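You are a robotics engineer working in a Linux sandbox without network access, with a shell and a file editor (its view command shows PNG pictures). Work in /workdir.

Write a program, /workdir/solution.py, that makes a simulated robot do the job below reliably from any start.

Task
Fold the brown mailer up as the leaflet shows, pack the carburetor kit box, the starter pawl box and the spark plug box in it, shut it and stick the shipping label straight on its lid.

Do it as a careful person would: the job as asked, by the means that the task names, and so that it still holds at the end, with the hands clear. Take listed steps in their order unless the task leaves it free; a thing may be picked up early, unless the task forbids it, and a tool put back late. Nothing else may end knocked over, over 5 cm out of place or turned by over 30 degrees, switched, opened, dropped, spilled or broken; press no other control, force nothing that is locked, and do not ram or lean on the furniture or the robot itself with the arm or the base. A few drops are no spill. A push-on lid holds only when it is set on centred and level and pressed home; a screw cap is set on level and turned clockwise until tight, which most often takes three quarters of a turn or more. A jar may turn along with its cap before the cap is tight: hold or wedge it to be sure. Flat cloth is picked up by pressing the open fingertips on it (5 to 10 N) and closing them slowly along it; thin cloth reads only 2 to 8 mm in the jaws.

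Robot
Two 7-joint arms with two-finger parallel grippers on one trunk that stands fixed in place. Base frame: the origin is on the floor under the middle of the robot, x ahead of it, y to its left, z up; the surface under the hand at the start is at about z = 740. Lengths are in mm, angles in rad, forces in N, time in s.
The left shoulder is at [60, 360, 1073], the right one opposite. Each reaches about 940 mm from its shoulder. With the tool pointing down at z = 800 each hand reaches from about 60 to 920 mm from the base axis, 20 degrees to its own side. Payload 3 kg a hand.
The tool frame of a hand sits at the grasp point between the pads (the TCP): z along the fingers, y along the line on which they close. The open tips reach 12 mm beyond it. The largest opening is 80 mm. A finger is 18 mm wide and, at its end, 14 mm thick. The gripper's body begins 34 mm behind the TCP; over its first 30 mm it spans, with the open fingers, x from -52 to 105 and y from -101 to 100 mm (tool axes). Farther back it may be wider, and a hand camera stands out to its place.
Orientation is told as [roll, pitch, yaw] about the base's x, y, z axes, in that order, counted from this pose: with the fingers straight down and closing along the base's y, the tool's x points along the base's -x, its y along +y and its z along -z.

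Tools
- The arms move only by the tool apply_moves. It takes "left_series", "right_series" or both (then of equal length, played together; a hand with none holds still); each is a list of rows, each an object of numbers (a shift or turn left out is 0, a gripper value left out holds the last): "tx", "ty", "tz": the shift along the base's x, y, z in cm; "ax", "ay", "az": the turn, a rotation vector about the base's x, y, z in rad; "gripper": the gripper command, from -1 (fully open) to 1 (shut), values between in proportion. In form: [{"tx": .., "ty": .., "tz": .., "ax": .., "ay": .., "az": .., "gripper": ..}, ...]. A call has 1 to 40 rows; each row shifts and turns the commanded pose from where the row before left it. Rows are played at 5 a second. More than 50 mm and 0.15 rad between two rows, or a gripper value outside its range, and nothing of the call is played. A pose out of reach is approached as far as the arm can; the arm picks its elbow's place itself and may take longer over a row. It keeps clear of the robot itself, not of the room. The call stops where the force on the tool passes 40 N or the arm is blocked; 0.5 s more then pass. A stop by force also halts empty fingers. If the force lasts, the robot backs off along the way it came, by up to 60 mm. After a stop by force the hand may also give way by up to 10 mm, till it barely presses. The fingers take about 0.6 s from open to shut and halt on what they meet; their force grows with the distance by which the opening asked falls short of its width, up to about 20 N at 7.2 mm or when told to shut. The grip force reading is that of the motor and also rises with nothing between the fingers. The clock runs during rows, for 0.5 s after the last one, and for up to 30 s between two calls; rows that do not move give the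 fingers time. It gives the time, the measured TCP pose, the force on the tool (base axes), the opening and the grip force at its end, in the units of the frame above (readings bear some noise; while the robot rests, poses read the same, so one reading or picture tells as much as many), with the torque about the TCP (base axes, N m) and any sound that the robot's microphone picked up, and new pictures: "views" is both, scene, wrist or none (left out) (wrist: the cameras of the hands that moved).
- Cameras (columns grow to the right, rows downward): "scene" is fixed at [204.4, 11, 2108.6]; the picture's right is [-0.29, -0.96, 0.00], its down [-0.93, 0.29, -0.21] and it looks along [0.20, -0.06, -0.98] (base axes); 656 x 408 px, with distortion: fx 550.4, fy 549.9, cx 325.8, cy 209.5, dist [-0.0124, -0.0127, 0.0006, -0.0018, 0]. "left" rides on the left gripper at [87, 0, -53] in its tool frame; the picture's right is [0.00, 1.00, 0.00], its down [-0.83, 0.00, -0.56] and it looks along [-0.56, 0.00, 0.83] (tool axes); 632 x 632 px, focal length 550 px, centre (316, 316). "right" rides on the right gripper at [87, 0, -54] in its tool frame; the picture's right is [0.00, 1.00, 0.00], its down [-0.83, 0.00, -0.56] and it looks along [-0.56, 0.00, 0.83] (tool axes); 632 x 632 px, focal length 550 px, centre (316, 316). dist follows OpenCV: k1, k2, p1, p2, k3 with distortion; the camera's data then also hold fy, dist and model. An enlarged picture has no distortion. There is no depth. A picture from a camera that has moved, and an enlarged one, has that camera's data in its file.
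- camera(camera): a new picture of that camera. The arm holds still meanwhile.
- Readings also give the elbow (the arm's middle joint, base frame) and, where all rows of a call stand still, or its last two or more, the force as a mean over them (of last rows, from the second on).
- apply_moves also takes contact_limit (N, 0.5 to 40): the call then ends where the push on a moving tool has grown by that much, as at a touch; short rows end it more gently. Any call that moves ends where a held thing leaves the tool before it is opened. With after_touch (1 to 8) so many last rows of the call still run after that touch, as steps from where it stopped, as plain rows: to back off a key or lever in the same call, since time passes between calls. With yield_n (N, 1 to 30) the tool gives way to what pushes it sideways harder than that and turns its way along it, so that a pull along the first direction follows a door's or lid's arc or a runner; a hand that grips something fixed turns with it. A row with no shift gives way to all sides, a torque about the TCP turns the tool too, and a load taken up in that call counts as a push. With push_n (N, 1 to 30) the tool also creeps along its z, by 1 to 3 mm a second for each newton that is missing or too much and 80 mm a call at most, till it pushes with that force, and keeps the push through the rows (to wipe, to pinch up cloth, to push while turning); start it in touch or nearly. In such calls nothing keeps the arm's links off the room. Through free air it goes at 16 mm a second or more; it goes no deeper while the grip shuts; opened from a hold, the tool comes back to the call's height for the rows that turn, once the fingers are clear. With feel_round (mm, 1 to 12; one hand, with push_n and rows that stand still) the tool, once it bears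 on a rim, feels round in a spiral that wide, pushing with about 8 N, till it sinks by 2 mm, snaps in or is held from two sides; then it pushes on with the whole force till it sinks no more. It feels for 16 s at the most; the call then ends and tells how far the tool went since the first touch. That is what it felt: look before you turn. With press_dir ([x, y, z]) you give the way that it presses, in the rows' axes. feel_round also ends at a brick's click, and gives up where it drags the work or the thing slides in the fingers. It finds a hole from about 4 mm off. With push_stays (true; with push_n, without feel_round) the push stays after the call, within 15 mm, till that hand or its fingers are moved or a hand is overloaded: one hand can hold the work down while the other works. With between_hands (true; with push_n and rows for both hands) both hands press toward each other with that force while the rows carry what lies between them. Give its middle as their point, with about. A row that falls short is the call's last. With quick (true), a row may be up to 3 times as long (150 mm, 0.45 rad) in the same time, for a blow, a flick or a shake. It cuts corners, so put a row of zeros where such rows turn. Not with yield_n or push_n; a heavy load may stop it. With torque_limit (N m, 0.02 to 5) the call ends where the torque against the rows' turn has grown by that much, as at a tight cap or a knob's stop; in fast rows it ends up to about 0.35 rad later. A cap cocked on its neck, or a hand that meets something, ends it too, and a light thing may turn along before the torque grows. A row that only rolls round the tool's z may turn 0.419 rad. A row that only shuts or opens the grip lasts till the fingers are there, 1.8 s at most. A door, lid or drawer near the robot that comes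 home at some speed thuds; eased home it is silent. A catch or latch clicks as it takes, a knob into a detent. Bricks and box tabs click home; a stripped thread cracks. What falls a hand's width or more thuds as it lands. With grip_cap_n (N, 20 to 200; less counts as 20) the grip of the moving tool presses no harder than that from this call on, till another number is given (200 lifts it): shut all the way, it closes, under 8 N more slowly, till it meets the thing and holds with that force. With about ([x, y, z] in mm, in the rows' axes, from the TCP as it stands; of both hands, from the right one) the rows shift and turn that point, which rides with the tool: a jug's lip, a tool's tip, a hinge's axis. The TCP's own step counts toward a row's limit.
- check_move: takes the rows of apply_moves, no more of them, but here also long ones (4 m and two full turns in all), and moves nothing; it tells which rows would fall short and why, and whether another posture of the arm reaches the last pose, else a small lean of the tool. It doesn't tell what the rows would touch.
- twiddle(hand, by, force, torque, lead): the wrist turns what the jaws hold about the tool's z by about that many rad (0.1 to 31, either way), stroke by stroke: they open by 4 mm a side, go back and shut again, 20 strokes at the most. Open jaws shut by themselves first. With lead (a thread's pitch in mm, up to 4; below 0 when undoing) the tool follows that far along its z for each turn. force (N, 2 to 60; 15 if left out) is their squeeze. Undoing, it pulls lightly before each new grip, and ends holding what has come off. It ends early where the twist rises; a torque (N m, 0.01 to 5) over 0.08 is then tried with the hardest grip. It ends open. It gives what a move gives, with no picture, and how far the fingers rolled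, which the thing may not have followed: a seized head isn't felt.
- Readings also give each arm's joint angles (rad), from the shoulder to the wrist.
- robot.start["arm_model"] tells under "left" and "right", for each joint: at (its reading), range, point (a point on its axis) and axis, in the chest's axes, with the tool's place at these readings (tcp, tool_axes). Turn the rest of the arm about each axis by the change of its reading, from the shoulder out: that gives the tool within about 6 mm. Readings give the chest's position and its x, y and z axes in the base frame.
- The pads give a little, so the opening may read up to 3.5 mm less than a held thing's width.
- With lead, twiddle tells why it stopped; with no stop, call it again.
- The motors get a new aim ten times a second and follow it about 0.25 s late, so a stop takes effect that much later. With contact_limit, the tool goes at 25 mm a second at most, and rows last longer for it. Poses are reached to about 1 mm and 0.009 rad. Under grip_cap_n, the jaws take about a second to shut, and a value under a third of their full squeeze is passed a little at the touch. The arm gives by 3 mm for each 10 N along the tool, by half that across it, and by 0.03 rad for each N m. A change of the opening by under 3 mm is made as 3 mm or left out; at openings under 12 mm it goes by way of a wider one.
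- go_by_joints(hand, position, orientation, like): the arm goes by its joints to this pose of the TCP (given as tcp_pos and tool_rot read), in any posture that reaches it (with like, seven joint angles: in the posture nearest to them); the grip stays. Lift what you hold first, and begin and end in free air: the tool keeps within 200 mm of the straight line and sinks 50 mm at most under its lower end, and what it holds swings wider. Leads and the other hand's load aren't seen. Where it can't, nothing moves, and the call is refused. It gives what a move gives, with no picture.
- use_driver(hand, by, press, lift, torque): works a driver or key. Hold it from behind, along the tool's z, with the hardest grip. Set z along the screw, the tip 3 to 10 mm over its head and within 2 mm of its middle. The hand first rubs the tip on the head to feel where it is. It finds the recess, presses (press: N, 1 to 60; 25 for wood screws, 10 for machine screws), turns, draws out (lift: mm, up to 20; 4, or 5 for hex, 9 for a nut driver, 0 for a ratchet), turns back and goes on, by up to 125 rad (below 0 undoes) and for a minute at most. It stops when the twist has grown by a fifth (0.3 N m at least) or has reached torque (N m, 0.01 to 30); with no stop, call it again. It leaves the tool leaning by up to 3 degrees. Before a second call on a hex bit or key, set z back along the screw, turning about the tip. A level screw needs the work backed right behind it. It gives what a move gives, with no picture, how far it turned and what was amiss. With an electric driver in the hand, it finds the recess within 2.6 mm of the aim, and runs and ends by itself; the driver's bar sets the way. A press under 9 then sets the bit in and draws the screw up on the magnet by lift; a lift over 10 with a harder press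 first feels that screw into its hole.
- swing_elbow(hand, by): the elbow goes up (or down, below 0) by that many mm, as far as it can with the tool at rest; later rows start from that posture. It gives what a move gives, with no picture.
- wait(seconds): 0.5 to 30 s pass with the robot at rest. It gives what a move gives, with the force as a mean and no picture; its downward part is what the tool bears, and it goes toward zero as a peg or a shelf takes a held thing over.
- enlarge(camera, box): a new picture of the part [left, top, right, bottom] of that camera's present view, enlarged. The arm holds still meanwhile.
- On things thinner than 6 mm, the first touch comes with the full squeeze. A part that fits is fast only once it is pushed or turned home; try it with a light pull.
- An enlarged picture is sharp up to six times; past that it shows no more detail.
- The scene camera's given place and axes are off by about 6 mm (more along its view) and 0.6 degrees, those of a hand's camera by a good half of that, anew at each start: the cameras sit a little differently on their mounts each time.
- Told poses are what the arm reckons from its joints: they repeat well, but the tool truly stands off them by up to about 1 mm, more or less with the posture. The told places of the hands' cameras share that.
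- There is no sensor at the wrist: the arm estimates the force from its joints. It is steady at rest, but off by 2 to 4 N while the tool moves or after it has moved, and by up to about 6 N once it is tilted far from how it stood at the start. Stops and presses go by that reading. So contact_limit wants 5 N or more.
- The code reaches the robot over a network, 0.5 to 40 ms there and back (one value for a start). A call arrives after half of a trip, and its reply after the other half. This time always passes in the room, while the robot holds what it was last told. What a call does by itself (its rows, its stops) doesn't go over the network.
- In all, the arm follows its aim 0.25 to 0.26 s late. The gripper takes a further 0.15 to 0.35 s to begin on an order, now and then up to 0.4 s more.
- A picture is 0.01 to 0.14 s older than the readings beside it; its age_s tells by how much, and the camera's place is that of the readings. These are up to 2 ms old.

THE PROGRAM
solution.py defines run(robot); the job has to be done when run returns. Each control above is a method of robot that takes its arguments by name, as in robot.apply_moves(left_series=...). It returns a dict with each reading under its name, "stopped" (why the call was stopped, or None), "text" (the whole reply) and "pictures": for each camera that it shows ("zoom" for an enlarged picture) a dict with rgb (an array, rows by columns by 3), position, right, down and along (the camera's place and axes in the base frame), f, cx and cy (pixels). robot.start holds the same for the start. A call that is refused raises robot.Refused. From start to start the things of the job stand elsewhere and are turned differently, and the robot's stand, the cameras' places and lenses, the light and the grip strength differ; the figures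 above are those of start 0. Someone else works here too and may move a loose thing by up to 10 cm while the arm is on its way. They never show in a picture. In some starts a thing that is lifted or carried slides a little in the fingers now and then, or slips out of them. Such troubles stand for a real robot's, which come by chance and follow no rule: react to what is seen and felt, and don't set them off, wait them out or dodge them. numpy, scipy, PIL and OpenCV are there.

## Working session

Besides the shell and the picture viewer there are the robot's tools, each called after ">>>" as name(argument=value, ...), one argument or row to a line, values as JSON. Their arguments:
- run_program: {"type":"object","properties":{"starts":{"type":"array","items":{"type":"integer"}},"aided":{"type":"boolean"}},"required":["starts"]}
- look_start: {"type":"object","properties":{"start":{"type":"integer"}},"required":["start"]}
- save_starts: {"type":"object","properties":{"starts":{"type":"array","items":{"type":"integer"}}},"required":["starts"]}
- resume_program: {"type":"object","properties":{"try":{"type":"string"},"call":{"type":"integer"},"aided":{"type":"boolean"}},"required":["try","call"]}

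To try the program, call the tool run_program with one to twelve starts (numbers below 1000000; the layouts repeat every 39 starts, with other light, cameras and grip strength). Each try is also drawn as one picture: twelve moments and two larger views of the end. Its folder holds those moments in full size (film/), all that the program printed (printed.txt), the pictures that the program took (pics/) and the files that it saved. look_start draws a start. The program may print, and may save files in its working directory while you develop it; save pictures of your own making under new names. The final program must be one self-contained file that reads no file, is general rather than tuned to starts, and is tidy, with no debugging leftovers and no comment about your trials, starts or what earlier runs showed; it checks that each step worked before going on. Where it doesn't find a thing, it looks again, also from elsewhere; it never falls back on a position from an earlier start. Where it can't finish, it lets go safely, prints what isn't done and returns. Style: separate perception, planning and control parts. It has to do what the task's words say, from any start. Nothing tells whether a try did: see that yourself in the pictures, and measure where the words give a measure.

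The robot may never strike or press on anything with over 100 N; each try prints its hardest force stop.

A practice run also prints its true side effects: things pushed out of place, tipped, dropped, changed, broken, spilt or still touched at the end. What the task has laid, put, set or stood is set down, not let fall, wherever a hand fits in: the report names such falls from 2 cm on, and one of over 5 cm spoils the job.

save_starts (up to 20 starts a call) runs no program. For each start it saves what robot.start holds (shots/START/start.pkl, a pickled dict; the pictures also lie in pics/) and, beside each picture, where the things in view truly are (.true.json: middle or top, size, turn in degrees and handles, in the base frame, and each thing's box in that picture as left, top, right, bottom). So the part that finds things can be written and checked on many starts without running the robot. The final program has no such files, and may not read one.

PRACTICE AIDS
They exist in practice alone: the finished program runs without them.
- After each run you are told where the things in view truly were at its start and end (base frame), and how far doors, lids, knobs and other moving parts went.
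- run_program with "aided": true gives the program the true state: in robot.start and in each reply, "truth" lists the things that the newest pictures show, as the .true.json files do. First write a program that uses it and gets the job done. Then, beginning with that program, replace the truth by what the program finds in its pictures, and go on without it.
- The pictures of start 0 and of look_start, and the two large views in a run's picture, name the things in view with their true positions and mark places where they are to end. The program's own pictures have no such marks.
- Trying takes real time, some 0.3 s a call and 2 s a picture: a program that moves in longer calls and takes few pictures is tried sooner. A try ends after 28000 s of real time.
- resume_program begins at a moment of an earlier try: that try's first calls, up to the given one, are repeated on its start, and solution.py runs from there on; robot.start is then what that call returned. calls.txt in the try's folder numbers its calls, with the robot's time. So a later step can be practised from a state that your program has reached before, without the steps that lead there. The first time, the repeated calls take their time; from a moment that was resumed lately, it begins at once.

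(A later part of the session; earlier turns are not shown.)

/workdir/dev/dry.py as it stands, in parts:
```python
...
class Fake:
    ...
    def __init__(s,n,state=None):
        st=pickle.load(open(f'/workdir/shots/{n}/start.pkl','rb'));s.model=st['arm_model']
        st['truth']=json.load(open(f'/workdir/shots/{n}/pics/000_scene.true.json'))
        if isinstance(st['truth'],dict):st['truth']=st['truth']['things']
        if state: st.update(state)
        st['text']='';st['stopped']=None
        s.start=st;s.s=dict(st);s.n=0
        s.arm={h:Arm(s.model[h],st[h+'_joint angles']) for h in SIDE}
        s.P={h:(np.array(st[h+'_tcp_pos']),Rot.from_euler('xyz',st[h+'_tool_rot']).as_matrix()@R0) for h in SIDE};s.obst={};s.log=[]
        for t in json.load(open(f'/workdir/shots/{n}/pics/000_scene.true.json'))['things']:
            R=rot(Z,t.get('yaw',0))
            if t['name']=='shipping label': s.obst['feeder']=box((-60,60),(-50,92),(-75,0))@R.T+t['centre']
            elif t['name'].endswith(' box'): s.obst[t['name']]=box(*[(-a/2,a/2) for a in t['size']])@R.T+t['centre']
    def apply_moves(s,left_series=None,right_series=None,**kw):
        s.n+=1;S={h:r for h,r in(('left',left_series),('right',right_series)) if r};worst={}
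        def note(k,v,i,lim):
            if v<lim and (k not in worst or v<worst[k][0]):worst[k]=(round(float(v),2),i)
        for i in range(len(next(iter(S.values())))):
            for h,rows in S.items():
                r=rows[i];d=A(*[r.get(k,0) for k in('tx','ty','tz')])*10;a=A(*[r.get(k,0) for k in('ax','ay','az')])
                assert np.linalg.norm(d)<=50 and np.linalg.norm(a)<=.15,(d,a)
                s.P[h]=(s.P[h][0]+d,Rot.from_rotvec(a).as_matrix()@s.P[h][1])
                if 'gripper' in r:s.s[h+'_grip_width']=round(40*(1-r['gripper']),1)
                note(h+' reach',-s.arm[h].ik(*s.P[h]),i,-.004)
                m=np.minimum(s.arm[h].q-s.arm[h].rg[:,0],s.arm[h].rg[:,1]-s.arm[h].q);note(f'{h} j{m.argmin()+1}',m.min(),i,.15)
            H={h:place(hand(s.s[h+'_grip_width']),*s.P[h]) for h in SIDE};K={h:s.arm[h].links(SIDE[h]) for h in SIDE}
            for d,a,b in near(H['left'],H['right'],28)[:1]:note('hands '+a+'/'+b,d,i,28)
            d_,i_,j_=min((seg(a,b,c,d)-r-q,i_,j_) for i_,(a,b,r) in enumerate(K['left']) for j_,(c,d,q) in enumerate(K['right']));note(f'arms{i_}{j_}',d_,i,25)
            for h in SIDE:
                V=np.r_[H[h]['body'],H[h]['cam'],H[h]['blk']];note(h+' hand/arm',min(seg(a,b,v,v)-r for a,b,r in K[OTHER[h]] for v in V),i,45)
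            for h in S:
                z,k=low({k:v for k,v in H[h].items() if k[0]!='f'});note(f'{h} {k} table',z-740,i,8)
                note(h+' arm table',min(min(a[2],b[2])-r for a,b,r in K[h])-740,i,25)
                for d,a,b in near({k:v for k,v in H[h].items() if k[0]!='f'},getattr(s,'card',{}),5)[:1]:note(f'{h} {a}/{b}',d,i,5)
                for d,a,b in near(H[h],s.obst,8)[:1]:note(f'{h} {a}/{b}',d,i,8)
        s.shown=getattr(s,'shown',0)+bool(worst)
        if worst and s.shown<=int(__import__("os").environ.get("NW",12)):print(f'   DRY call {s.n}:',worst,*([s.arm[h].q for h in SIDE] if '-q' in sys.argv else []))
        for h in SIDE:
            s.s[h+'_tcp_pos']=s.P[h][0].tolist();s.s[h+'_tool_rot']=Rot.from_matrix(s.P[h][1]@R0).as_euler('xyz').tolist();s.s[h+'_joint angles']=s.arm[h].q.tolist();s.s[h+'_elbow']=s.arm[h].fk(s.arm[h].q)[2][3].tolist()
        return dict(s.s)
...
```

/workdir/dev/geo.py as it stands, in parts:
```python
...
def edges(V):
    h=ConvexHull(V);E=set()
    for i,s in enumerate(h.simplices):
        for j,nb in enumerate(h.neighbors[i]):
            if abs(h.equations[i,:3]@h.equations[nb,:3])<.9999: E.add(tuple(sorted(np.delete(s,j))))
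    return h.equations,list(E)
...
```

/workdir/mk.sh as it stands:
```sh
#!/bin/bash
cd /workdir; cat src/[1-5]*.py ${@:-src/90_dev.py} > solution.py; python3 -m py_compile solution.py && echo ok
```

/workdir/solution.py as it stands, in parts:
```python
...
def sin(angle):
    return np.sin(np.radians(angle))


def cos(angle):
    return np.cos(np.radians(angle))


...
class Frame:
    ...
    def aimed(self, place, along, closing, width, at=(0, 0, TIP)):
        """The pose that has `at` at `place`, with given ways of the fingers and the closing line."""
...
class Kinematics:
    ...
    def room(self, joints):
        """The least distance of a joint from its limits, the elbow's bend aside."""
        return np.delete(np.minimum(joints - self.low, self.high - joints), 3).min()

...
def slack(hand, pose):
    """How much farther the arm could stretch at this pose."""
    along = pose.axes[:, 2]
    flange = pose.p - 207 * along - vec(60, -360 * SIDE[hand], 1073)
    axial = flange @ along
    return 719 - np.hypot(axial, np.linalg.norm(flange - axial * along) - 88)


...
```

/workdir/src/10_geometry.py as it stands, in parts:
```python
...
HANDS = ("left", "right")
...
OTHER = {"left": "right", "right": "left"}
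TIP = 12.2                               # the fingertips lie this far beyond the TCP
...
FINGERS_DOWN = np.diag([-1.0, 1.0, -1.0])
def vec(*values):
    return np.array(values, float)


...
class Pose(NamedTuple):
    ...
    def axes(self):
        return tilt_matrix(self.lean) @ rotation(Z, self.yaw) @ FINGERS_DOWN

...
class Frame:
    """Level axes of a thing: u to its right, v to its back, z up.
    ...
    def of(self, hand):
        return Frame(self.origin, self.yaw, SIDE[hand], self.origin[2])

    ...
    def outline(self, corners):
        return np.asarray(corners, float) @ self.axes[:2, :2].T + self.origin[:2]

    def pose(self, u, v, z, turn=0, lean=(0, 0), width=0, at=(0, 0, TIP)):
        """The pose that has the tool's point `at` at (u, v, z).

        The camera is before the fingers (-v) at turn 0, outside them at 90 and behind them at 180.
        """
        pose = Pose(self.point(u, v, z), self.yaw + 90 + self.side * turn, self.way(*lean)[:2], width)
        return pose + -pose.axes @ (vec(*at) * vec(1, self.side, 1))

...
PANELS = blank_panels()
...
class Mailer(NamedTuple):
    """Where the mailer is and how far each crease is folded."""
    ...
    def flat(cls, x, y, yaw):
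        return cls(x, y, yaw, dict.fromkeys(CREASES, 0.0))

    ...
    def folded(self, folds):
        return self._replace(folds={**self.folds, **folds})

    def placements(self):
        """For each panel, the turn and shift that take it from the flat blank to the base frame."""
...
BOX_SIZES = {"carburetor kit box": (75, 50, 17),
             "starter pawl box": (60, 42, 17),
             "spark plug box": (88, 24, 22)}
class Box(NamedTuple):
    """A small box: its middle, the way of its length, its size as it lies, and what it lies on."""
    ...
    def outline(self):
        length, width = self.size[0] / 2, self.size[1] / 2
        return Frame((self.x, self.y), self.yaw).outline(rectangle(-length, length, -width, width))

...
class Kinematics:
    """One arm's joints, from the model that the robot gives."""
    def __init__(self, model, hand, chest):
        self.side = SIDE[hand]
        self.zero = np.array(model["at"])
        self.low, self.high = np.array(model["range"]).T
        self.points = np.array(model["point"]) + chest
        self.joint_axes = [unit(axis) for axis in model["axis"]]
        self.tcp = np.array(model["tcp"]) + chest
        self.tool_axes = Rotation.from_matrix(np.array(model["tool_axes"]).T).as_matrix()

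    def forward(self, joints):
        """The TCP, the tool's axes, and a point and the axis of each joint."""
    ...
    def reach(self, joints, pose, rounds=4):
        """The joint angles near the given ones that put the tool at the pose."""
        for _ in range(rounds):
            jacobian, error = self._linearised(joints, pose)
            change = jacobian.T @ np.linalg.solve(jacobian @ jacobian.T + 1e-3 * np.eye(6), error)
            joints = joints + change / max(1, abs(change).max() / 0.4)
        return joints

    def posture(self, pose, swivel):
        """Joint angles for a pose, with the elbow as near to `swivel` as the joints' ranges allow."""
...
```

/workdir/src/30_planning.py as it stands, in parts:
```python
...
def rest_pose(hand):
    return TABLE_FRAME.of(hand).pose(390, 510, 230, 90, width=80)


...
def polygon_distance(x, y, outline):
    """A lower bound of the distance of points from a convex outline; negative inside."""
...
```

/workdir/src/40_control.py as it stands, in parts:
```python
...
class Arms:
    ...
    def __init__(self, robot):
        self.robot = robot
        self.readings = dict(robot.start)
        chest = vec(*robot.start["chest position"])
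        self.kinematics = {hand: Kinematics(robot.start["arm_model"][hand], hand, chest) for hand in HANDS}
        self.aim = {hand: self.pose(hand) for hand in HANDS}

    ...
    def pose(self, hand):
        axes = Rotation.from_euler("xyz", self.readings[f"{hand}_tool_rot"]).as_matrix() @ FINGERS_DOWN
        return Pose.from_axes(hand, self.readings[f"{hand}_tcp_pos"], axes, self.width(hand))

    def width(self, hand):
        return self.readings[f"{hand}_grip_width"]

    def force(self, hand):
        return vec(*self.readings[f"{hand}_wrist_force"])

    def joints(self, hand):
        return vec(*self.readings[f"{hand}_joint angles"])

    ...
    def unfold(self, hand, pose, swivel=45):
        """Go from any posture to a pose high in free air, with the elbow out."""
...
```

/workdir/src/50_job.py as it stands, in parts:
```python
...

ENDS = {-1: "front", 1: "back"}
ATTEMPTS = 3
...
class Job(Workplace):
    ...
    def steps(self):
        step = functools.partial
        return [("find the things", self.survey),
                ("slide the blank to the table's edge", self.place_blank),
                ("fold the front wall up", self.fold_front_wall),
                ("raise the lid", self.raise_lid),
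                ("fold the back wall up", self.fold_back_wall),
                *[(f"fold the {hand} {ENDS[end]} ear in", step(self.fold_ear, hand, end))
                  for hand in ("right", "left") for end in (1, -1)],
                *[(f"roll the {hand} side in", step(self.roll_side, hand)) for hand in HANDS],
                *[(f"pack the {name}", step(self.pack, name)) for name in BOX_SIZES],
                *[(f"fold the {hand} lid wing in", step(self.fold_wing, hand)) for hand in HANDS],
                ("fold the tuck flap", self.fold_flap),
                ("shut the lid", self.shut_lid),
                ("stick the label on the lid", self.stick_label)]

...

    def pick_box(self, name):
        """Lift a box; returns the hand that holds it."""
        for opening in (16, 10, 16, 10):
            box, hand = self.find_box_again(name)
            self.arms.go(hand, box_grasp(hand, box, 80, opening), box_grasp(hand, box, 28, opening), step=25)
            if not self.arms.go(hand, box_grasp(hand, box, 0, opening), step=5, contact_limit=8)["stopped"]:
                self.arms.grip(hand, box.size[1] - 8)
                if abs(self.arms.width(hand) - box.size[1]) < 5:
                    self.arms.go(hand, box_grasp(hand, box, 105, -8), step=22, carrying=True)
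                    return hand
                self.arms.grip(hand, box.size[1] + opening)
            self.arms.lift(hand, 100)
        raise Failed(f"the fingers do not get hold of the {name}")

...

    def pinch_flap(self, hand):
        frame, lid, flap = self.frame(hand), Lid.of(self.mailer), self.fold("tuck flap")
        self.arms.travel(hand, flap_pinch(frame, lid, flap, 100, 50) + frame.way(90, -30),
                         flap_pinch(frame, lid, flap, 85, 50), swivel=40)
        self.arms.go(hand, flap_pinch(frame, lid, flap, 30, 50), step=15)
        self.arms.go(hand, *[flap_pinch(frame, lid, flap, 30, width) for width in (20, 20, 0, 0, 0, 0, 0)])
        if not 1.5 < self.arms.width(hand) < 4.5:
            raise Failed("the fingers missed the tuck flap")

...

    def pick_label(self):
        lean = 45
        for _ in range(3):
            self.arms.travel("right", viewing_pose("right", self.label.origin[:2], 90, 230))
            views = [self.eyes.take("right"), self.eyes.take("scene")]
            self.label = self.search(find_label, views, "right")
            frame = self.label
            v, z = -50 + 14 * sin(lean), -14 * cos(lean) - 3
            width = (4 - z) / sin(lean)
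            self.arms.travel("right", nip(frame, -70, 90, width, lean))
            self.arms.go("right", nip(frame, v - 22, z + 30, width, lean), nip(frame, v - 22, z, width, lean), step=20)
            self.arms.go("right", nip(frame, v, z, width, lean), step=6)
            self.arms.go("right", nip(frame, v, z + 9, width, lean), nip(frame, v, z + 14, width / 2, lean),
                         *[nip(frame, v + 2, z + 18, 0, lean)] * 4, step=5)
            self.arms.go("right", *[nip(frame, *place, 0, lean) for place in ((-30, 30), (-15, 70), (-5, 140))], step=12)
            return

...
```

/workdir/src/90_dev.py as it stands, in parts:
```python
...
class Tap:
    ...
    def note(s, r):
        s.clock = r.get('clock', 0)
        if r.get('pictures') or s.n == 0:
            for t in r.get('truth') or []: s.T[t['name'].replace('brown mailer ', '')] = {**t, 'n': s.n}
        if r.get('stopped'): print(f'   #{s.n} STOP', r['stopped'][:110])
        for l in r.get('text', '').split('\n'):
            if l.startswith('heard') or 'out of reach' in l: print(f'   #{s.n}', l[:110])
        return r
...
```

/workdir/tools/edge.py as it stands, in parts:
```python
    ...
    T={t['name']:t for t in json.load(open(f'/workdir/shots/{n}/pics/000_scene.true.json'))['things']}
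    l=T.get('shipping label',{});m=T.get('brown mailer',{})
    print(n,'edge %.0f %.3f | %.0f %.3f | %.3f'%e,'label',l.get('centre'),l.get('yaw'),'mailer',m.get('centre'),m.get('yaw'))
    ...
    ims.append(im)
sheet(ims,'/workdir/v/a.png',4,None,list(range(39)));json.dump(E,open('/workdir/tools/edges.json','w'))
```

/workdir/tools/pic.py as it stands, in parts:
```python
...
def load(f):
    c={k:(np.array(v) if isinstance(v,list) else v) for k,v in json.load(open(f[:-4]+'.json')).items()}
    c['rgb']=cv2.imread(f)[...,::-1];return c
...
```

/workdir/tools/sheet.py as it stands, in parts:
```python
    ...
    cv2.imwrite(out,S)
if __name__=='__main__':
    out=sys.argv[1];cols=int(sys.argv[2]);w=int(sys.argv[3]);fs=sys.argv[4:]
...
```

```bash
cd /workdir; cat > dev/dry2.py <<'E'
"""kinematic dry run: python3 dev/dry2.py layouts [from to]"""
import sys,pickle,json,types,collections,numpy as np
sys.path.insert(0,'/workdir')
src=''.join(open(f).read() for f in sorted(__import__('glob').glob('/workdir/src/[1-5]*.py')))
S=types.ModuleType('sol');exec(compile(src,'sol','exec'),S.__dict__);globals().update({k:v for k,v in S.__dict__.items() if k[0]!='_'})
np.set_printoptions(precision=1,suppress=True,linewidth=200)
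EDGE=json.load(open('/workdir/tools/edges.json'))
def parts(w):
    P={'body':((-20,-102,-108),(20,102,-34)),'cam':((72,-20,-83),(108,20,-50)),'stalk':((20,-10,-95),(72,10,-70)),'blk':((-52,-17,-84),(-20,17,-46)),'l7':((-42,-42,-260),(42,42,-108)),
       'f+':((-9,w/2,-8),(9,w/2+13.3,12.2)),'f-':((-9,-w/2-13.3,-8),(9,-w/2,12.2)),'u+':((-10,w/2+2,-34),(10,w/2+23,-14)),'u-':((-10,-w/2-23,-34),(10,-w/2-2,-14))}
    return list(P),np.array([v[0] for v in P.values()],float),np.array([v[1] for v in P.values()],float)
def cloud(lo,hi,d=14): return np.stack(np.meshgrid(*[np.linspace(a,b,int((b-a)/d)+2) for a,b in zip(lo,hi)]),-1).reshape(-1,3)
def boxd(pts,lo,hi):
    q=np.maximum(lo[:,None]-pts,pts-hi[:,None]);return np.linalg.norm(np.maximum(q,0),axis=2)+np.minimum(q.max(2),0)
PC={k:(lambda g,p:g[polygon_distance(*g.T,p.outline)<1])(cloud(p.outline.min(0).tolist()+[0],p.outline.max(0).tolist()+[0],12)[::2,:2],p) for k,p in PANELS.items()}
def links(K,q):
    c,C,P,Ax=K.forward(q);a=Ax[5]*K.side
    L=[(P[3],P[3]*.45+P[4]*.55,62),(P[3]*.45+P[4]*.55+a*45,P[4]+a*70,45),(P[4],P[4]+a*60,52),(P[4],c-C[:,2]*215,50),(c-C[:,2]*155,c-C[:,2]*245,48)]
    return np.concatenate([np.c_[np.linspace(a,b,6),[r]*6] for a,b,r in L])
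class Fake:
    class Refused(Exception):pass
    def __init__(s,n):
        st=pickle.load(open(f'/workdir/shots/{n}/start.pkl','rb'));st.update(text='',stopped=None);s.start=st;s.s=dict(st);s.t=0;s.n=0
        s.K={h:Kinematics(st['arm_model'][h],h,vec(*st['chest position'])) for h in HANDS};s.q={h:vec(*st[h+'_joint angles']) for h in HANDS}
        s.P={h:(vec(*st[h+'_tcp_pos']),Rotation.from_euler('xyz',st[h+'_tool_rot']).as_matrix()@FINGERS_DOWN) for h in HANDS}
        s.T={}
        for c in('scene','left','right'):s.T.update({t['name']:t for t in json.load(open(f'/workdir/shots/{n}/pics/000_{c}.true.json'))['things']})
        s.edge=EDGE[str(n)];t=s.T['shipping label'];s.label=Frame(t['centre'],t['yaw'],height=815)
        s.feeder=cloud((-60,-28,-75),(60,92,0),15)@s.label.axes.T+s.label.origin;s.worst={};s.card=None
        s.leaf=np.array([(s.edge+490+z*.3,y,740+z) for y in range(-250,251,25) for z in range(0,266,22)])
    def where(s):
        f=sys._getframe(2);L=[]
        while f:
            if f.f_code.co_filename=='sol' and isinstance(f.f_locals.get('self'),Workplace):L.append(f'{f.f_code.co_name}:{f.f_lineno-L0}')
            f=f.f_back
        return '<'.join(L[:2])
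    def note(s,k,v,lim):
        if v<lim:k=(s.at,k);s.worst[k]=min(s.worst.get(k,1e9),v)
    def check(s,P,q,moving,free):
        J=s.job
        if J.mailer and s.card is not J.mailer:
            s.card=J.mailer;pl=J.mailer.placements();s.pts=np.concatenate([PC[k]@R[:,:2].T+t for k,(R,t) in pl.items()]);s.names=[k for k in pl for _ in PC[k]]
        Kk={h:links(s.K[h],q[h]) for h in HANDS};H={h:parts(s.s[h+'_grip_width']) for h in HANDS}
        a,b=Kk.values();s.note('arms',(np.linalg.norm(a[:,None,:3]-b[:,:3],axis=2)-a[:,3:]-b[:,3]).min(),20)
        for h in HANDS:
            o=OTHER[h];N,lo,hi=H[h];loc=lambda X_:(X_-P[h][0])@P[h][1]
            d=boxd(loc(Kk[o][:,:3]),lo[:4],hi[:4])-Kk[o][:,3];s.note(h[0]+' hand/arm',d.min(),25)
            if h not in moving:continue
            m=np.minimum(q[h]-s.K[h].low,s.K[h].high-q[h]);s.note(f'{h[0]} j{m.argmin()+1}',m.min()*100,10);s.note(h[0]+' j2neg',q[h][1]*100,0)
            if np.linalg.norm(P[h][0]-P[o][0])<330:
                pts=np.concatenate([cloud(l,u,22) for l,u in zip(*H[o][1:])])@P[o][1].T+P[o][0];d=boxd(loc(pts),lo,hi).min(1);s.note(f'{h[0]} {N[d.argmin()]}/hand',d.min(),15)
            V=np.array([list(itertools.product(*zip(l,u))) for l,u in zip(lo,hi)])@P[h][1].T+P[h][0];z=np.where(V[...,0]>s.edge,V[...,2],999).min(1)[:9 if free else 5];s.note(f'{h[0]} {N[z.argmin()]}/table',z.min()-740,6)
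            s.note(h[0]+' arm/table',(Kk[h][:,2]-Kk[h][:,3]).min()-740,20)
            for name,pts,k,lim in(('feeder',s.feeder,9 if 'label' not in s.at else 5,10),('leaflet',s.leaf,9,10)):
                d=boxd(loc(pts),lo[:k],hi[:k]).min(1);s.note(f'{h[0]} {N[d.argmin()]}/{name}',d.min(),lim)
            if s.card and (free or '-c' in sys.argv):
                k=9 if free else 5;d=boxd(loc(s.pts),lo[:k],hi[:k]);i,j=np.unravel_index(d.argmin(),d.shape);s.note(f'{h[0]} {N[i]}/{s.names[j]}',d.min(),10 if free else 3)
                d=np.linalg.norm(Kk[h][:,None,:3]-s.pts[::3],axis=2)-Kk[h][:,3:];s.note(f'{h[0]} arm/card',d.min(),5)
            for n,B in J.boxes.items():
                if n not in J.packed and np.linalg.norm(P[h][0][:2]-B[:2])<200 and not('pick_box' in s.at or 'pack' in s.at or 'park' in s.at):
                    d=boxd(loc(B.corners),lo,hi).min(1);s.note(f'{h[0]} {N[d.argmin()]}/box',d.min(),10)
    def reply(s):
        for h in HANDS:s.s.update({h+'_tcp_pos':s.P[h][0].tolist(),h+'_tool_rot':Rotation.from_matrix(s.P[h][1]@FINGERS_DOWN).as_euler('xyz').tolist(),h+'_joint angles':s.q[h].tolist()})
        s.n+=1;return dict(s.s)
    def solve(s,h,q):
        p,R=s.P[h];pose=types.SimpleNamespace(p=p,axes=R);q=np.clip(s.K[h].reach(q,pose,3),s.K[h].low,s.K[h].high);e=np.linalg.norm(s.K[h].forward(q)[0]-p);s.note(h[0]+' reach',-e,-2.5);return q
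    def apply_moves(s,left_series=None,right_series=None,**kw):
        R={h:r for h,r in(('left',left_series),('right',right_series)) if r};s.at=s.where();n=len(next(iter(R.values())));s.t+=n*.2+.5;assert n<=40
        for i in range(n):
            moved=False
            for h,rows in R.items():
                r=rows[i];d=vec(r['tx'],r['ty'],r['tz'])*10;a=vec(r['ax'],r['ay'],r['az']);assert np.linalg.norm(d)<=50 and np.linalg.norm(a)<=.15,(s.at,d,a)
                s.P[h]=(s.P[h][0]+d,Rotation.from_rotvec(a).as_matrix()@s.P[h][1]);s.s[h+'_grip_width']=round(40*(1-r['gripper']),1)
                if abs(np.r_[d,a]).max()>1e-6:s.q[h]=s.solve(h,s.q[h]);moved=True
                s.s[h+'_wrist_force']=[0,0,kw.get('push_n',0)]
            if moved and (i%2 or i==n-1):s.check(s.P,s.q,R,False)
        return s.reply()
    def go_by_joints(s,hand,position,orientation,like):
        h=hand;s.at=s.where()+'T';q0=s.q[h];s.P[h]=(vec(*position),Rotation.from_euler('xyz',orientation).as_matrix()@FINGERS_DOWN);s.q[h]=s.solve(h,vec(*like));D=abs(s.q[h]-q0).max();s.t+=.6+D*1.4;s.s[h+'_wrist_force']=[0,0,0]
        for t in np.linspace(0,1,int(D/.12)+2)[1:]:
            q=q0+(s.q[h]-q0)*t;s.check({**s.P,h:s.K[h].forward(q)[:2]},{**s.q,h:q},[h],True)
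        return s.reply()
    def wait(s,seconds):s.t+=seconds;return s.reply()
class Blind:
    def __getattr__(s,k):return lambda *a:None
class Dry(Job):
    def __init__(s,r):
        super().__init__(r);s.r=r;r.job=s;s.eyes=Blind();real=s.arms.width
        def width(h):
            f=sys._getframe(1);n=f.f_code.co_name
            return {'pinch':2.9,'pinch_flap':2.9,'roll_side':9.1,'lock_side':9.1,'pick_label':.4}.get(n) or (f.f_locals['box'].size[1] if 'box' in f.f_locals else real(h))
        s.arms.width=width
    def survey(s):
        T=s.r.T;t=T['brown mailer'];s.mailer=Mailer.flat(*t['centre'][:2],t['yaw']);s.edge=s.r.edge;s.label=s.r.label
        s.boxes={k:Box(*T[k]['centre'][:2],T[k]['yaw'],BOX_SIZES[k]) if k in T else Box(s.edge+300,480,0,BOX_SIZES[k]) for k in BOX_SIZES}
        for h in HANDS:s.arms.unfold(h,rest_pose(h))
    def look(s,worked=None,*a,**k):s.mailer=s.mailer.folded(worked or {})
    def search(s,finder,views,hand):
        L=sys._getframe(1).f_locals;return s.boxes[L['name']] if 'name' in L else s.label
    def pack(s,name):super().pack(name);s.packed[name]=1
L0=src[:src.index('ENDS = {')].count('\n')-6
def one(n):
    r=Fake(n);j=Dry(r);err=''
    for i,(name,f) in enumerate(j.steps()[:TO]):
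        try:f()
        except Failed as e:err=f'{name}: {e}';break
        if i<FROM:r.worst={}
    return n,r.worst,err,r.t,r.n,j.places
a=[x for x in sys.argv[1:] if x[0]!='-'];FROM,TO=(int(a[1]),int(a[2])) if len(a)>1 else (0,99)
if __name__=='__main__':
    import multiprocessing as mp
    A=collections.defaultdict(list)
    for n,w,err,t,c,pl in mp.Pool(2).imap(one,range(39) if a[0]=='all' else map(int,a[0].split(','))):
        if err or a[0]!='all':print(n,f'{t:.0f}s {c} calls',np.array(pl),err)
        for k,v in w.items():A[k].append((round(v),n))
    G=collections.defaultdict(list)
    for (at,k),v in A.items():v.sort();G[at].append(f'{k} '+','.join(f'{x}@{n}' for x,n in v[:2])+(f'(x{len(v)})' if len(v)>2 else ''))
    for at,v in G.items():print(at,'|',' ; '.join(v[:5]))
E
export OMP_NUM_THREADS=1; time python3 dev/dry2.py 24,0; sed -n 7p src/50_job.py
```

```text
ENDS = {-1: "front", 1: "back"}Traceback (most recent call last):
  File "/workdir/dev/dry2.py", line 113, in <module>
    for n,w,err,t,c,pl in mp.Pool(2).imap(one,range(39) if a[0]=='all' else map(int,a[0].split(','))):
                          ~~~~~~~~~~~~~~~^^^^^^^^^^^^^^^^^^^^^^^^^^^^^^^^^^^^^^^^^^^^^^^^^^^^^^^^^^^^
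    raise value
multiprocessing.pool.MaybeEncodingError: Error sending result: '(24, {('T', 'l j2neg'): np.float64(-31.201932657908454), ('fold_back_wall:284', 'l blk/hand'): np.float64(9.497892505635743), ('fold_ear:317', 'l j2neg'): np.float64(-32.793973190387945), ('stand_by:59<fold_ear:322T', 'l j2neg'): np.float64(-32.570902346915055), ('fold_ear:317', 'l reach'): np.float64(-6.3017165482418385), ('raise_side:329<roll_side:353', 'r body/feeder'): np.float64(-0.5023727264740643), ('carry:209<pack:231T', 'l f-/left lid wing'): np.float64(-3.2974305705861164), ('carry:209<pack:231T', 'l blk/lid'): np.float64(2.3683985890064334), ('carry:209<pack:231T', 'l f+/left lid wing'): np.float64(0.6163872197708081), ('find_box_again:185<pick_box:197T', 'l blk/tuck flap'): np.float64(-11.779168987175876), ('find_box_again:185<pick_box:197T', 'l f+/left lid wing'): np.float64(-5.216246647924493), ('find_box_again:185<pick_box:197T', 'l f-/left lid wing'): np.float64(-3.7344966801560844), ('carry:209<pack:231T', 'l body/left lid wing'): np.float64(-3.698566559549242), ('carry:209<pack:231T', 'l body/lid'): np.float64(-19.84625434730485), ('carry:209<pack:231T', 'l body/tuck flap'): np.float64(-18.95437009548703), ('fold_flap:424', 'l j5'): np.float64(7.915839895368082), ('fold_flap:430', 'l j2neg'): np.float64(-2.495112017041887), ('shut_lid:438T', 'l j2neg'): np.float64(-8.433327053641753), ('shut_lid:438T', 'l f+/tuck flap'): np.float64(9.129341949555116), ('pick_label:466<stick_label:475T', 'r reach'): np.float64(-7.423194770601506), ('pick_label:466<stick_label:475T', 'r j4'): np.float64(0.0), ('pick_label:467<stick_label:475', 'r reach'): np.float64(-34.902035759558544), ('pick_label:467<stick_label:475', 'r j4'): np.float64(0.0), ('pick_label:467<stick_label:475', 'r j6'): np.float64(0.0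), ('pick_label:468<stick_label:475', 'r reach'): np.float64(-34.60033588553299), ('pick_label:468<stick_label:475', 'r j6'): np.float64(0.0), ('pick_label:469<stick_label:475', 'r reach'): np.float64(-31.100393413742076), ('pick_label:469<stick_label:475', 'r j6'): np.float64(0.0), ('pick_label:471<stick_label:475', 'r reach'): np.float64(-23.43211031526606), ('pick_label:471<stick_label:475', 'r j6'): np.float64(0.0), ('pick_label:471<stick_label:475', 'r j4'): np.float64(5.5280437784712255), ('stick_label:477T', 'r j4'): np.float64(0.3292746610140451), ('stick_label:477T', 'r reach'): np.float64(-212.01913588413615), ('stick_label:477T', 'r j3'): np.float64(0.0), ('stick_label:477T', 'r j2neg'): np.float64(-72.28043197762628), ('stick_label:477T', 'r j6'): np.float64(1.834866700259974)}, '', np.float64(599.2550345188375), 297, WorkPlaces(front=439.5, back=np.float64(430.0), rest=np.float64(430.0), y=np.float64(51.0)))'. Reason: 'PicklingError("Can't pickle <class 'sol.WorkPlaces'>: import of module 'sol' failed")'

real	0m11.763s
user	0m21.639s
sys	0m0.447s
```

```bash
cd /workdir; sed -i "s/r.t,r.n,j.places/r.t,r.n,tuple(j.places)/" dev/dry2.py; export OMP_NUM_THREADS=1; time python3 dev/dry2.py all 1 11 | cut -c1-330
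```

```text
pick_box:198<park_box:220 | l cam/leaflet -3@0 ; l j4 8@31
pick_box:199<park_box:220 | l cam/leaflet -9@0
pick_box:202<park_box:220 | l cam/leaflet 3@0 ; l j4 6@31
fold_back_wall:284 | l blk/hand 9@0,9@1(x39)
unpinch:78<fold_ear:321 | l j4 2@20,10@0
fold_ear:317 | l j2neg -43@17,-40@30(x17) ; r j2neg -43@28,-40@2(x20) ; l reach -29@33,-9@27(x8) ; r reach -31@33,-8@14(x6) ; l j4 9@20
stand_by:59<fold_ear:322T | l j2neg -42@17,-40@30(x20) ; r j2neg -42@28,-40@12(x24)
fold_ear:306T | l j4 0@20,3@0(x3) ; l reach -15@20 ; r j4 8@28
fold_ear:312 | l j4 0@0,0@20(x3) ; l reach -37@20,-8@0(x3) ; l j2neg -16@0,-10@20 ; l j3 0@20 ; r j4 3@28
fold_ear:313 | l j2neg -32@0,-25@20 ; r reach -8@2 ; l reach -18@20 ; l j3 0@20
fold_ear:315 | l j2neg -31@0,-25@20
unpinch:78<roll_side:373 | l j4 2@20,9@0
fold_front_wall:243T | r j2neg -32@28,-28@21(x15) ; r body/hand -18@19,-16@36 ; l hand/arm -7@19,9@36 ; r cam/hand 14@19 ; r j4 3@28
fold_front_wall:252 | r j2neg -26@28,-15@21(x15)
pinch:70<raise_lid:261T | r j2neg -26@28,-15@14(x15) ; r reach -35@28,-15@21(x9) ; r j4 0@28,8@14 ; r f-/front wall 9@14
raise_side:329<roll_side:353 | l f+/box 7@8,8@10(x3) ; r body/feeder -1@24,1@36(x3)
raise_lid:264 | l body/box -2@10,1@35(x4)
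raise_lid:267 | l body/box 2@35,5@10
press:64<raise_lid:271 | r j7 2@28,5@14(x3)
raise_lid:272 | l hand/arm 19@28,21@14(x3)
raise_lid:274 | l hand/arm 18@28,20@14(x3)
pinch:70<fold_ear:310T | l j4 5@20
pinch:70<roll_side:351T | l j4 5@20
stand_by:59<roll_side:374T | l j4 8@20
stroke:162<place_blank:153T | l body/hand -2@25 ; r body/hand 3@25
unpinch:78<raise_lid:270 | r j4 4@28
press:63<raise_lid:271T | r j4 7@28
pinch:70<fold_back_wall:296T | r j4 7@28
find_box_again:185<pick_box:197T | l j4 7@31
fold_back_wall:287 | l reach -25@35 ; l j4 0@35
fold_back_wall:290 | l reach -245@35 ; arms 3@35 ; l j4 0@35 ; r hand/arm 19@35 ; l j2 0@35
fold_back_wall:291 | r hand/arm 8@35
stand_by:59<fold_back_wall:292T | r hand/arm -44@35 ; l reach -499@35 ; l j2 0@35 ; l cam/table -64@35 ; l arm/card -46@35
raise_side:332<roll_side:353 | r body/feeder 1@36
real	1m55.960s
user	3m41.758s
sys	0m2.623s
```

```bash
cd /workdir; python3 - <<'E'
def sub(f,a,b):
    s=open(f).read();assert a in s,(f,a);open(f,'w').write(s.replace(a,b,1))
sub('src/10_geometry.py','''        self.points = np.array(model["point"]) + chest
''','''        self.low[1] = 0                  # the shoulder is kept on one side of its singular posture
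        self.points = np.array(model["point"]) + chest
''')
sub('dev/dry2.py',"s.P={h:(vec(*st[h+'_tcp_pos'])","s.K['left'].low[1]=s.K['right'].low[1]=-1.73\n        s.P={h:(vec(*st[h+'_tcp_pos'])")
E
./mk.sh; cat > /tmp/t7.py <<'E'
import sys,pickle,json;sys.path.insert(0,'/workdir')
from solution import *
E=json.load(open('tools/edges.json'))
st=pickle.load(open('shots/0/start.pkl','rb'));K={h:Kinematics(st['arm_model'][h],h,vec(0,0,1073)) for h in HANDS}
def ok(h,P,sw=45):
    q=K[h].posture(P,sw);p,R,C,_=K[h].forward(q)
    if np.linalg.norm(p-P.p)>2 or abs(R-P.axes).max()>.02 or C[4,2]<830:return -9
    return int(10*np.minimum(q-K[h].low,K[h].high-q).min())
def N(F,h,v,z,lean,t=90):return F.of(h).pose(0,v,z,t,(0,-lean),20,(0,10,TIP))
for n in range(39):
    T={}
    for c in('scene','left','right'):T.update({t['name']:t for t in json.load(open(f'shots/{n}/pics/000_{c}.true.json'))['things']})
    t=T['shipping label'];F=Frame(t['centre'],t['yaw'],height=815)
    print(n,E[str(n)],t['centre'][:2],t['yaw'],*[f'{h[0]}{[min(ok(h,N(F,h,v,z,l)) for v,z in((-40,-13),(-20,120))) for l in(35,45,55)]}' for h in HANDS],end=' | ' if n%2==0 else '\n')
print()
for x in(400,450,520):
  for y in(-60,0,60):
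    F=Frame((x,y-20),-90,height=808);print(x,y,*[f'{h[0]}{[min(ok(h,N(F,h,v,z,l)) for v,z in((-70,15),(0,120))) for l in(35,45,55)]}' for h in HANDS])
E
python3 /tmp/t7.py
```

```text
ok
0 293.0 [479.0, -344.0] -121.0 l[5, 5, 5] r[-3, -3, -3] | 1 344.0 [741.0, -347.0] -76.0 l[-9, -9, -9] r[6, 4, 2]
2 297.5 [689.0, -279.0] -122.0 l[3, 3, 3] r[7, 7, 6] | 3 402.5 [758.0, -356.0] -105.0 l[-9, -9, -9] r[7, 5, 3]
4 401 [649.0, -320.0] -79.0 l[-9, -9, -9] r[6, 2, 0] | 5 338.0 [519.0, -459.0] -116.0 l[-9, -9, -9] r[-2, -1, -1]
6 348.5 [572.0, -432.0] -82.0 l[-9, -9, -9] r[4, 2, 0] | 7 403 [675.0, -340.0] -69.0 l[-9, -9, -9] r[7, 2, 2]
8 402.5 [575.0, -408.0] -117.0 l[-9, 2, 2] r[0, 0, 0] | 9 351.5 [504.0, -519.0] -97.0 l[-9, -9, -9] r[1, 2, 0]
10 342.5 [505.0, -364.0] -82.0 l[2, 2, 2] r[-1, 1, -1] | 11 392.0 [580.0, -378.0] -113.0 l[3, 3, 3] r[0, 0, 0]
12 302.0 [482.0, -497.0] -120.0 l[-9, -9, -9] r[-3, -1, -2] | 13 411.5 [652.0, -371.0] -95.0 l[-9, -9, -9] r[6, 3, 0]
14 257.0 [474.0, -442.0] -66.0 l[-9, -9, -9] r[1, 2, 0] | 15 403 [742.0, -396.0] -94.0 l[-9, -9, -9] r[7, 4, 1]
16 287.0 [636.0, -370.0] -89.0 l[-9, -9, -9] r[6, 2, 0] | 17 302.0 [591.0, -351.0] -88.0 l[-9, -9, 2] r[5, 2, 0]
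18 350.0 [615.0, -408.0] -76.0 l[-9, -9, -9] r[6, 2, 1] | 19 383.0 [668.0, -390.0] -90.0 l[-9, -9, -9] r[7, 3, 0]
20 294.5 [601.0, -200.0] -107.0 l[6, 6, 5] r[6, 5, 4] | 21 318.5 [496.0, -531.0] -56.0 l[-9, -9, -9] r[3, 2, 2]
22 352 [544.0, -431.0] -115.0 l[-9, 1, 2] r[-1, 0, -1] | 23 293.0 [683.0, -301.0] -75.0 l[-9, -9, -9] r[7, 3, 1]
24 339.5 [490.0, -388.0] -67.0 l[-9, -9, -9] r[2, 1, 2] | 25 399.5 [755.0, -392.0] -86.0 l[-9, -9, -9] r[6, 4, 1]
26 402.5 [663.0, -467.0] -68.0 l[-9, -9, -9] r[7, 5, 2] | 27 300.5 [605.0, -290.0] -98.0 l[4, 4, 4] r[5, 3, 2]
28 249 [642.0, -314.0] -65.0 l[-9, -9, -9] r[6, 2, 1] | 29 336.5 [747.0, -375.0] -95.0 l[-9, -9, -9] r[7, 4, 1]
30 303.5 [554.0, -380.0] -101.0 l[2, 3, 3] r[-1, 0, 0] | 31 263.0 [618.0, -330.0] -63.0 l[-9, -9, -9] r[6, 2, 2]
32 302.0 [465.0, -416.0] -90.0 l[-9, -9, -9] r[-2, 0, -2] | 33 305 [610.0, -288.0] -103.0 l[4, 4, 4] r[5, 4, 2]
34 413.0 [750.0, -348.0] -66.0 l[-9, -9, -9] r[6, 6, 2] | 35 450 [783.0, -345.0] -95.0 l[-9, -9, -9] r[6, 5, 2]
36 359.0 [485.0, -378.0] -84.0 l[2, 2, 2] r[-1, 1, -1] | 37 399.5 [569.0, -423.0] -99.0 l[-9, -9, -9] r[4, 2, 0]
38 350.0 [591.0, -481.0] -76.0 l[-9, -9, -9] r[5, 2, 2] | 
400 -60 l[6, 6, 6] r[-1, -2, -1]
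400 0 l[5, 4, 4] r[0, 0, 0]
400 60 l[-1, -1, 0] r[5, 5, 5]
450 -60 l[7, 7, 6] r[0, 0, 0]
450 0 l[5, 5, 5] r[4, 4, 4]
450 60 l[0, 0, 1] r[6, 6, 5]
520 -60 l[8, 8, 7] r[4, 4, 3]
520 0 l[7, 6, 6] r[6, 5, 5]
520 60 l[5, 5, 4] r[7, 7, 6]
```

```bash
cd /workdir; cat > /tmp/t7.py <<'E'
import sys,pickle,json,time;sys.path.insert(0,'/workdir')
from solution import *
st=pickle.load(open('shots/0/start.pkl','rb'));K={h:Kinematics(st['arm_model'][h],h,vec(0,0,1073)) for h in HANDS}
def ok(h,Ps,sw=45):
    q=K[h].posture(Ps[0],sw);m=[]
    for P in Ps:
        q=K[h].reach(q,P,5);p,R,C,_=K[h].forward(q)
        if np.linalg.norm(p-P.p)>2 or abs(R-P.axes).max()>.02 or C[4,2]<830 or slack(h,P)<10:return -9
        m.append(min(K[h].room(q),(K[h].high[3]-q[3])*1.5))
    return int(10*min(m))
def N(F,h,v,z,lean,sk):
    up=vec(0,-sin(lean),cos(lean));return F.of(h).aimed((0,v,z),-cos(sk)*up-sin(sk)*X,(0,-cos(lean),-sin(lean)),20,(0,10,TIP))
F=Frame((400,0),-90);print(N(F,'right',0,0,45,0),F.pose(0,0,0,90,(0,-45),20,(0,10,TIP)))
t0=time.time()
for n in (0,4,5,6,8,9,10,11,12,14,17,18,21,22,24,30,32,36,37,38):
    T={}
    for c in('scene','left','right'):T.update({t['name']:t for t in json.load(open(f'shots/{n}/pics/000_{c}.true.json'))['things']})
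    t=T['shipping label'];F=Frame(t['centre'],t['yaw'],height=815)
    print(n,t['centre'][:2],t['yaw'],*[f'{h[0]}{l}{[ok(h,[N(F,h,v,z,l,s) for v,z in((-40,-13),(-20,120))]) for s in S]}' for h,S in(('left',(0,20,35)),('right',(-35,-20,0,20))) for l in(35,45)])
print(time.time()-t0)
for x in(420,520):
  for y in(-80,-40,20):
    F=Frame((x,y-20),-90,height=808);print(x,y,*[f'{h[0]}{l}{[ok(h,[N(F,h,v,z,l,s) for v,z in((-70,15),(0,120))]) for s in S]}' for h,S in(('left',(0,20,35)),('right',(-35,-20,0,20))) for l in(35,45)])
E
python3 /tmp/t7.py
```

```text
Pose(p=array([398.4,  -0. , 755.7]), yaw=np.float64(90.0), lean=array([-45.,  -0.]), width=20) Pose(p=array([398.4,  -0. , 755.7]), yaw=90, lean=array([-45.,  -0.]), width=20)
0 [479.0, -344.0] -121.0 l35[5, 5, 4] l45[5, 5, 4] r35[6, 5, 3, 2] r45[6, 4, 2, 0]
4 [649.0, -320.0] -79.0 l35[-9, 2, 3] l45[-9, 3, 3] r35[6, 6, 5, 6] r45[5, 4, 2, 2]
5 [519.0, -459.0] -116.0 l35[-9, -9, -9] l45[-9, -9, -9] r35[6, 5, 5, 2] r45[6, 4, 2, 1]
6 [572.0, -432.0] -82.0 l35[-9, -9, -9] l45[-9, -9, -9] r35[5, 4, 3, 5] r45[3, 2, 2, 1]
8 [575.0, -408.0] -117.0 l35[-9, 2, 2] l45[-9, 2, 2] r35[6, 6, 5, 3] r45[6, 6, 4, 1]
9 [504.0, -519.0] -97.0 l35[-9, -9, -9] l45[-9, -9, -9] r35[4, 4, 2, 5] r45[3, 2, 2, 2]
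10 [505.0, -364.0] -82.0 l35[-9, 4, 4] l45[-9, 4, 4] r35[3, 3, 3, 0] r45[2, 2, 1, 2]
11 [580.0, -378.0] -113.0 l35[-9, 3, 2] l45[3, 3, 2] r35[6, 6, 5, 3] r45[6, 6, 4, 1]
12 [482.0, -497.0] -120.0 l35[-9, -9, -9] l45[-9, -9, -9] r35[5, 4, 3, 2] r45[5, 3, 2, 1]
14 [474.0, -442.0] -66.0 l35[-9, -9, -9] l45[-9, -9, -9] r35[1, 2, 0, 4] r45[-4, 0, 2, 3]
17 [591.0, -351.0] -88.0 l35[-9, 3, 3] l45[-9, 3, 3] r35[6, 6, 4, 1] r45[6, 4, 2, 2]
18 [615.0, -408.0] -76.0 l35[-9, -9, -9] l45[-9, -9, -9] r35[5, 5, 5, 6] r45[3, 2, 2, 4]
21 [496.0, -531.0] -56.0 l35[-9, -9, -9] l45[-9, -9, -9] r35[1, 2, 5, 7] r45[0, 2, 2, 4]
22 [544.0, -431.0] -115.0 l35[-9, -9, 2] l45[-9, 2, 2] r35[6, 6, 5, 2] r45[6, 5, 3, 1]
24 [490.0, -388.0] -67.0 l35[-9, -9, 4] l45[-9, -9, 3] r35[2, 2, 1, 3] r45[-3, 0, 2, 2]
30 [554.0, -380.0] -101.0 l35[-9, 3, 3] l45[3, 3, 3] r35[6, 6, 5, 2] r45[6, 5, 2, 2]
32 [465.0, -416.0] -90.0 l35[-9, 3, 3] l45[-9, 3, 4] r35[2, 1, 2, 1] r45[1, 1, 0, 2]
36 [485.0, -378.0] -84.0 l35[-9, 4, 4] l45[-9, 4, 4] r35[2, 2, 3, 1] r45[1, 2, 1, 2]
37 [569.0, -423.0] -99.0 l35[-9, -9, -9] l45[-9, -9, -9] r35[6, 6, 4, 2] r45[6, 4, 2, 2]
38 [591.0, -481.0] -76.0 l35[-9, -9, -9] l45[-9, -9, -9] r35[4, 4, 6, 7] r45[0, 1, 2, 5]
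6.800786972045898
420 -80 l35[7, 6, 2] l45[7, 5, 2] r35[6, 6, 3, 3] r45[6, 5, 2, 2]
420 -40 l35[7, 6, 2] l45[6, 5, 1] r35[6, 6, 5, 4] r45[6, 6, 4, 3]
420 20 l35[6, 5, 1] l45[6, 4, 0] r35[7, 6, 6, 5] r45[7, 6, 6, 4]
520 -80 l35[8, 7, 3] l45[7, 5, 1] r35[7, 7, 6, 4] r45[7, 7, 6, 2]
520 -40 l35[7, 6, 2] l45[7, 4, 1] r35[7, 7, 7, 4] r45[7, 7, 7, 2]
520 20 l35[7, 5, 2] l45[7, 3, 0] r35[8, 7, 7, 5] r45[7, 7, 7, 3]
```

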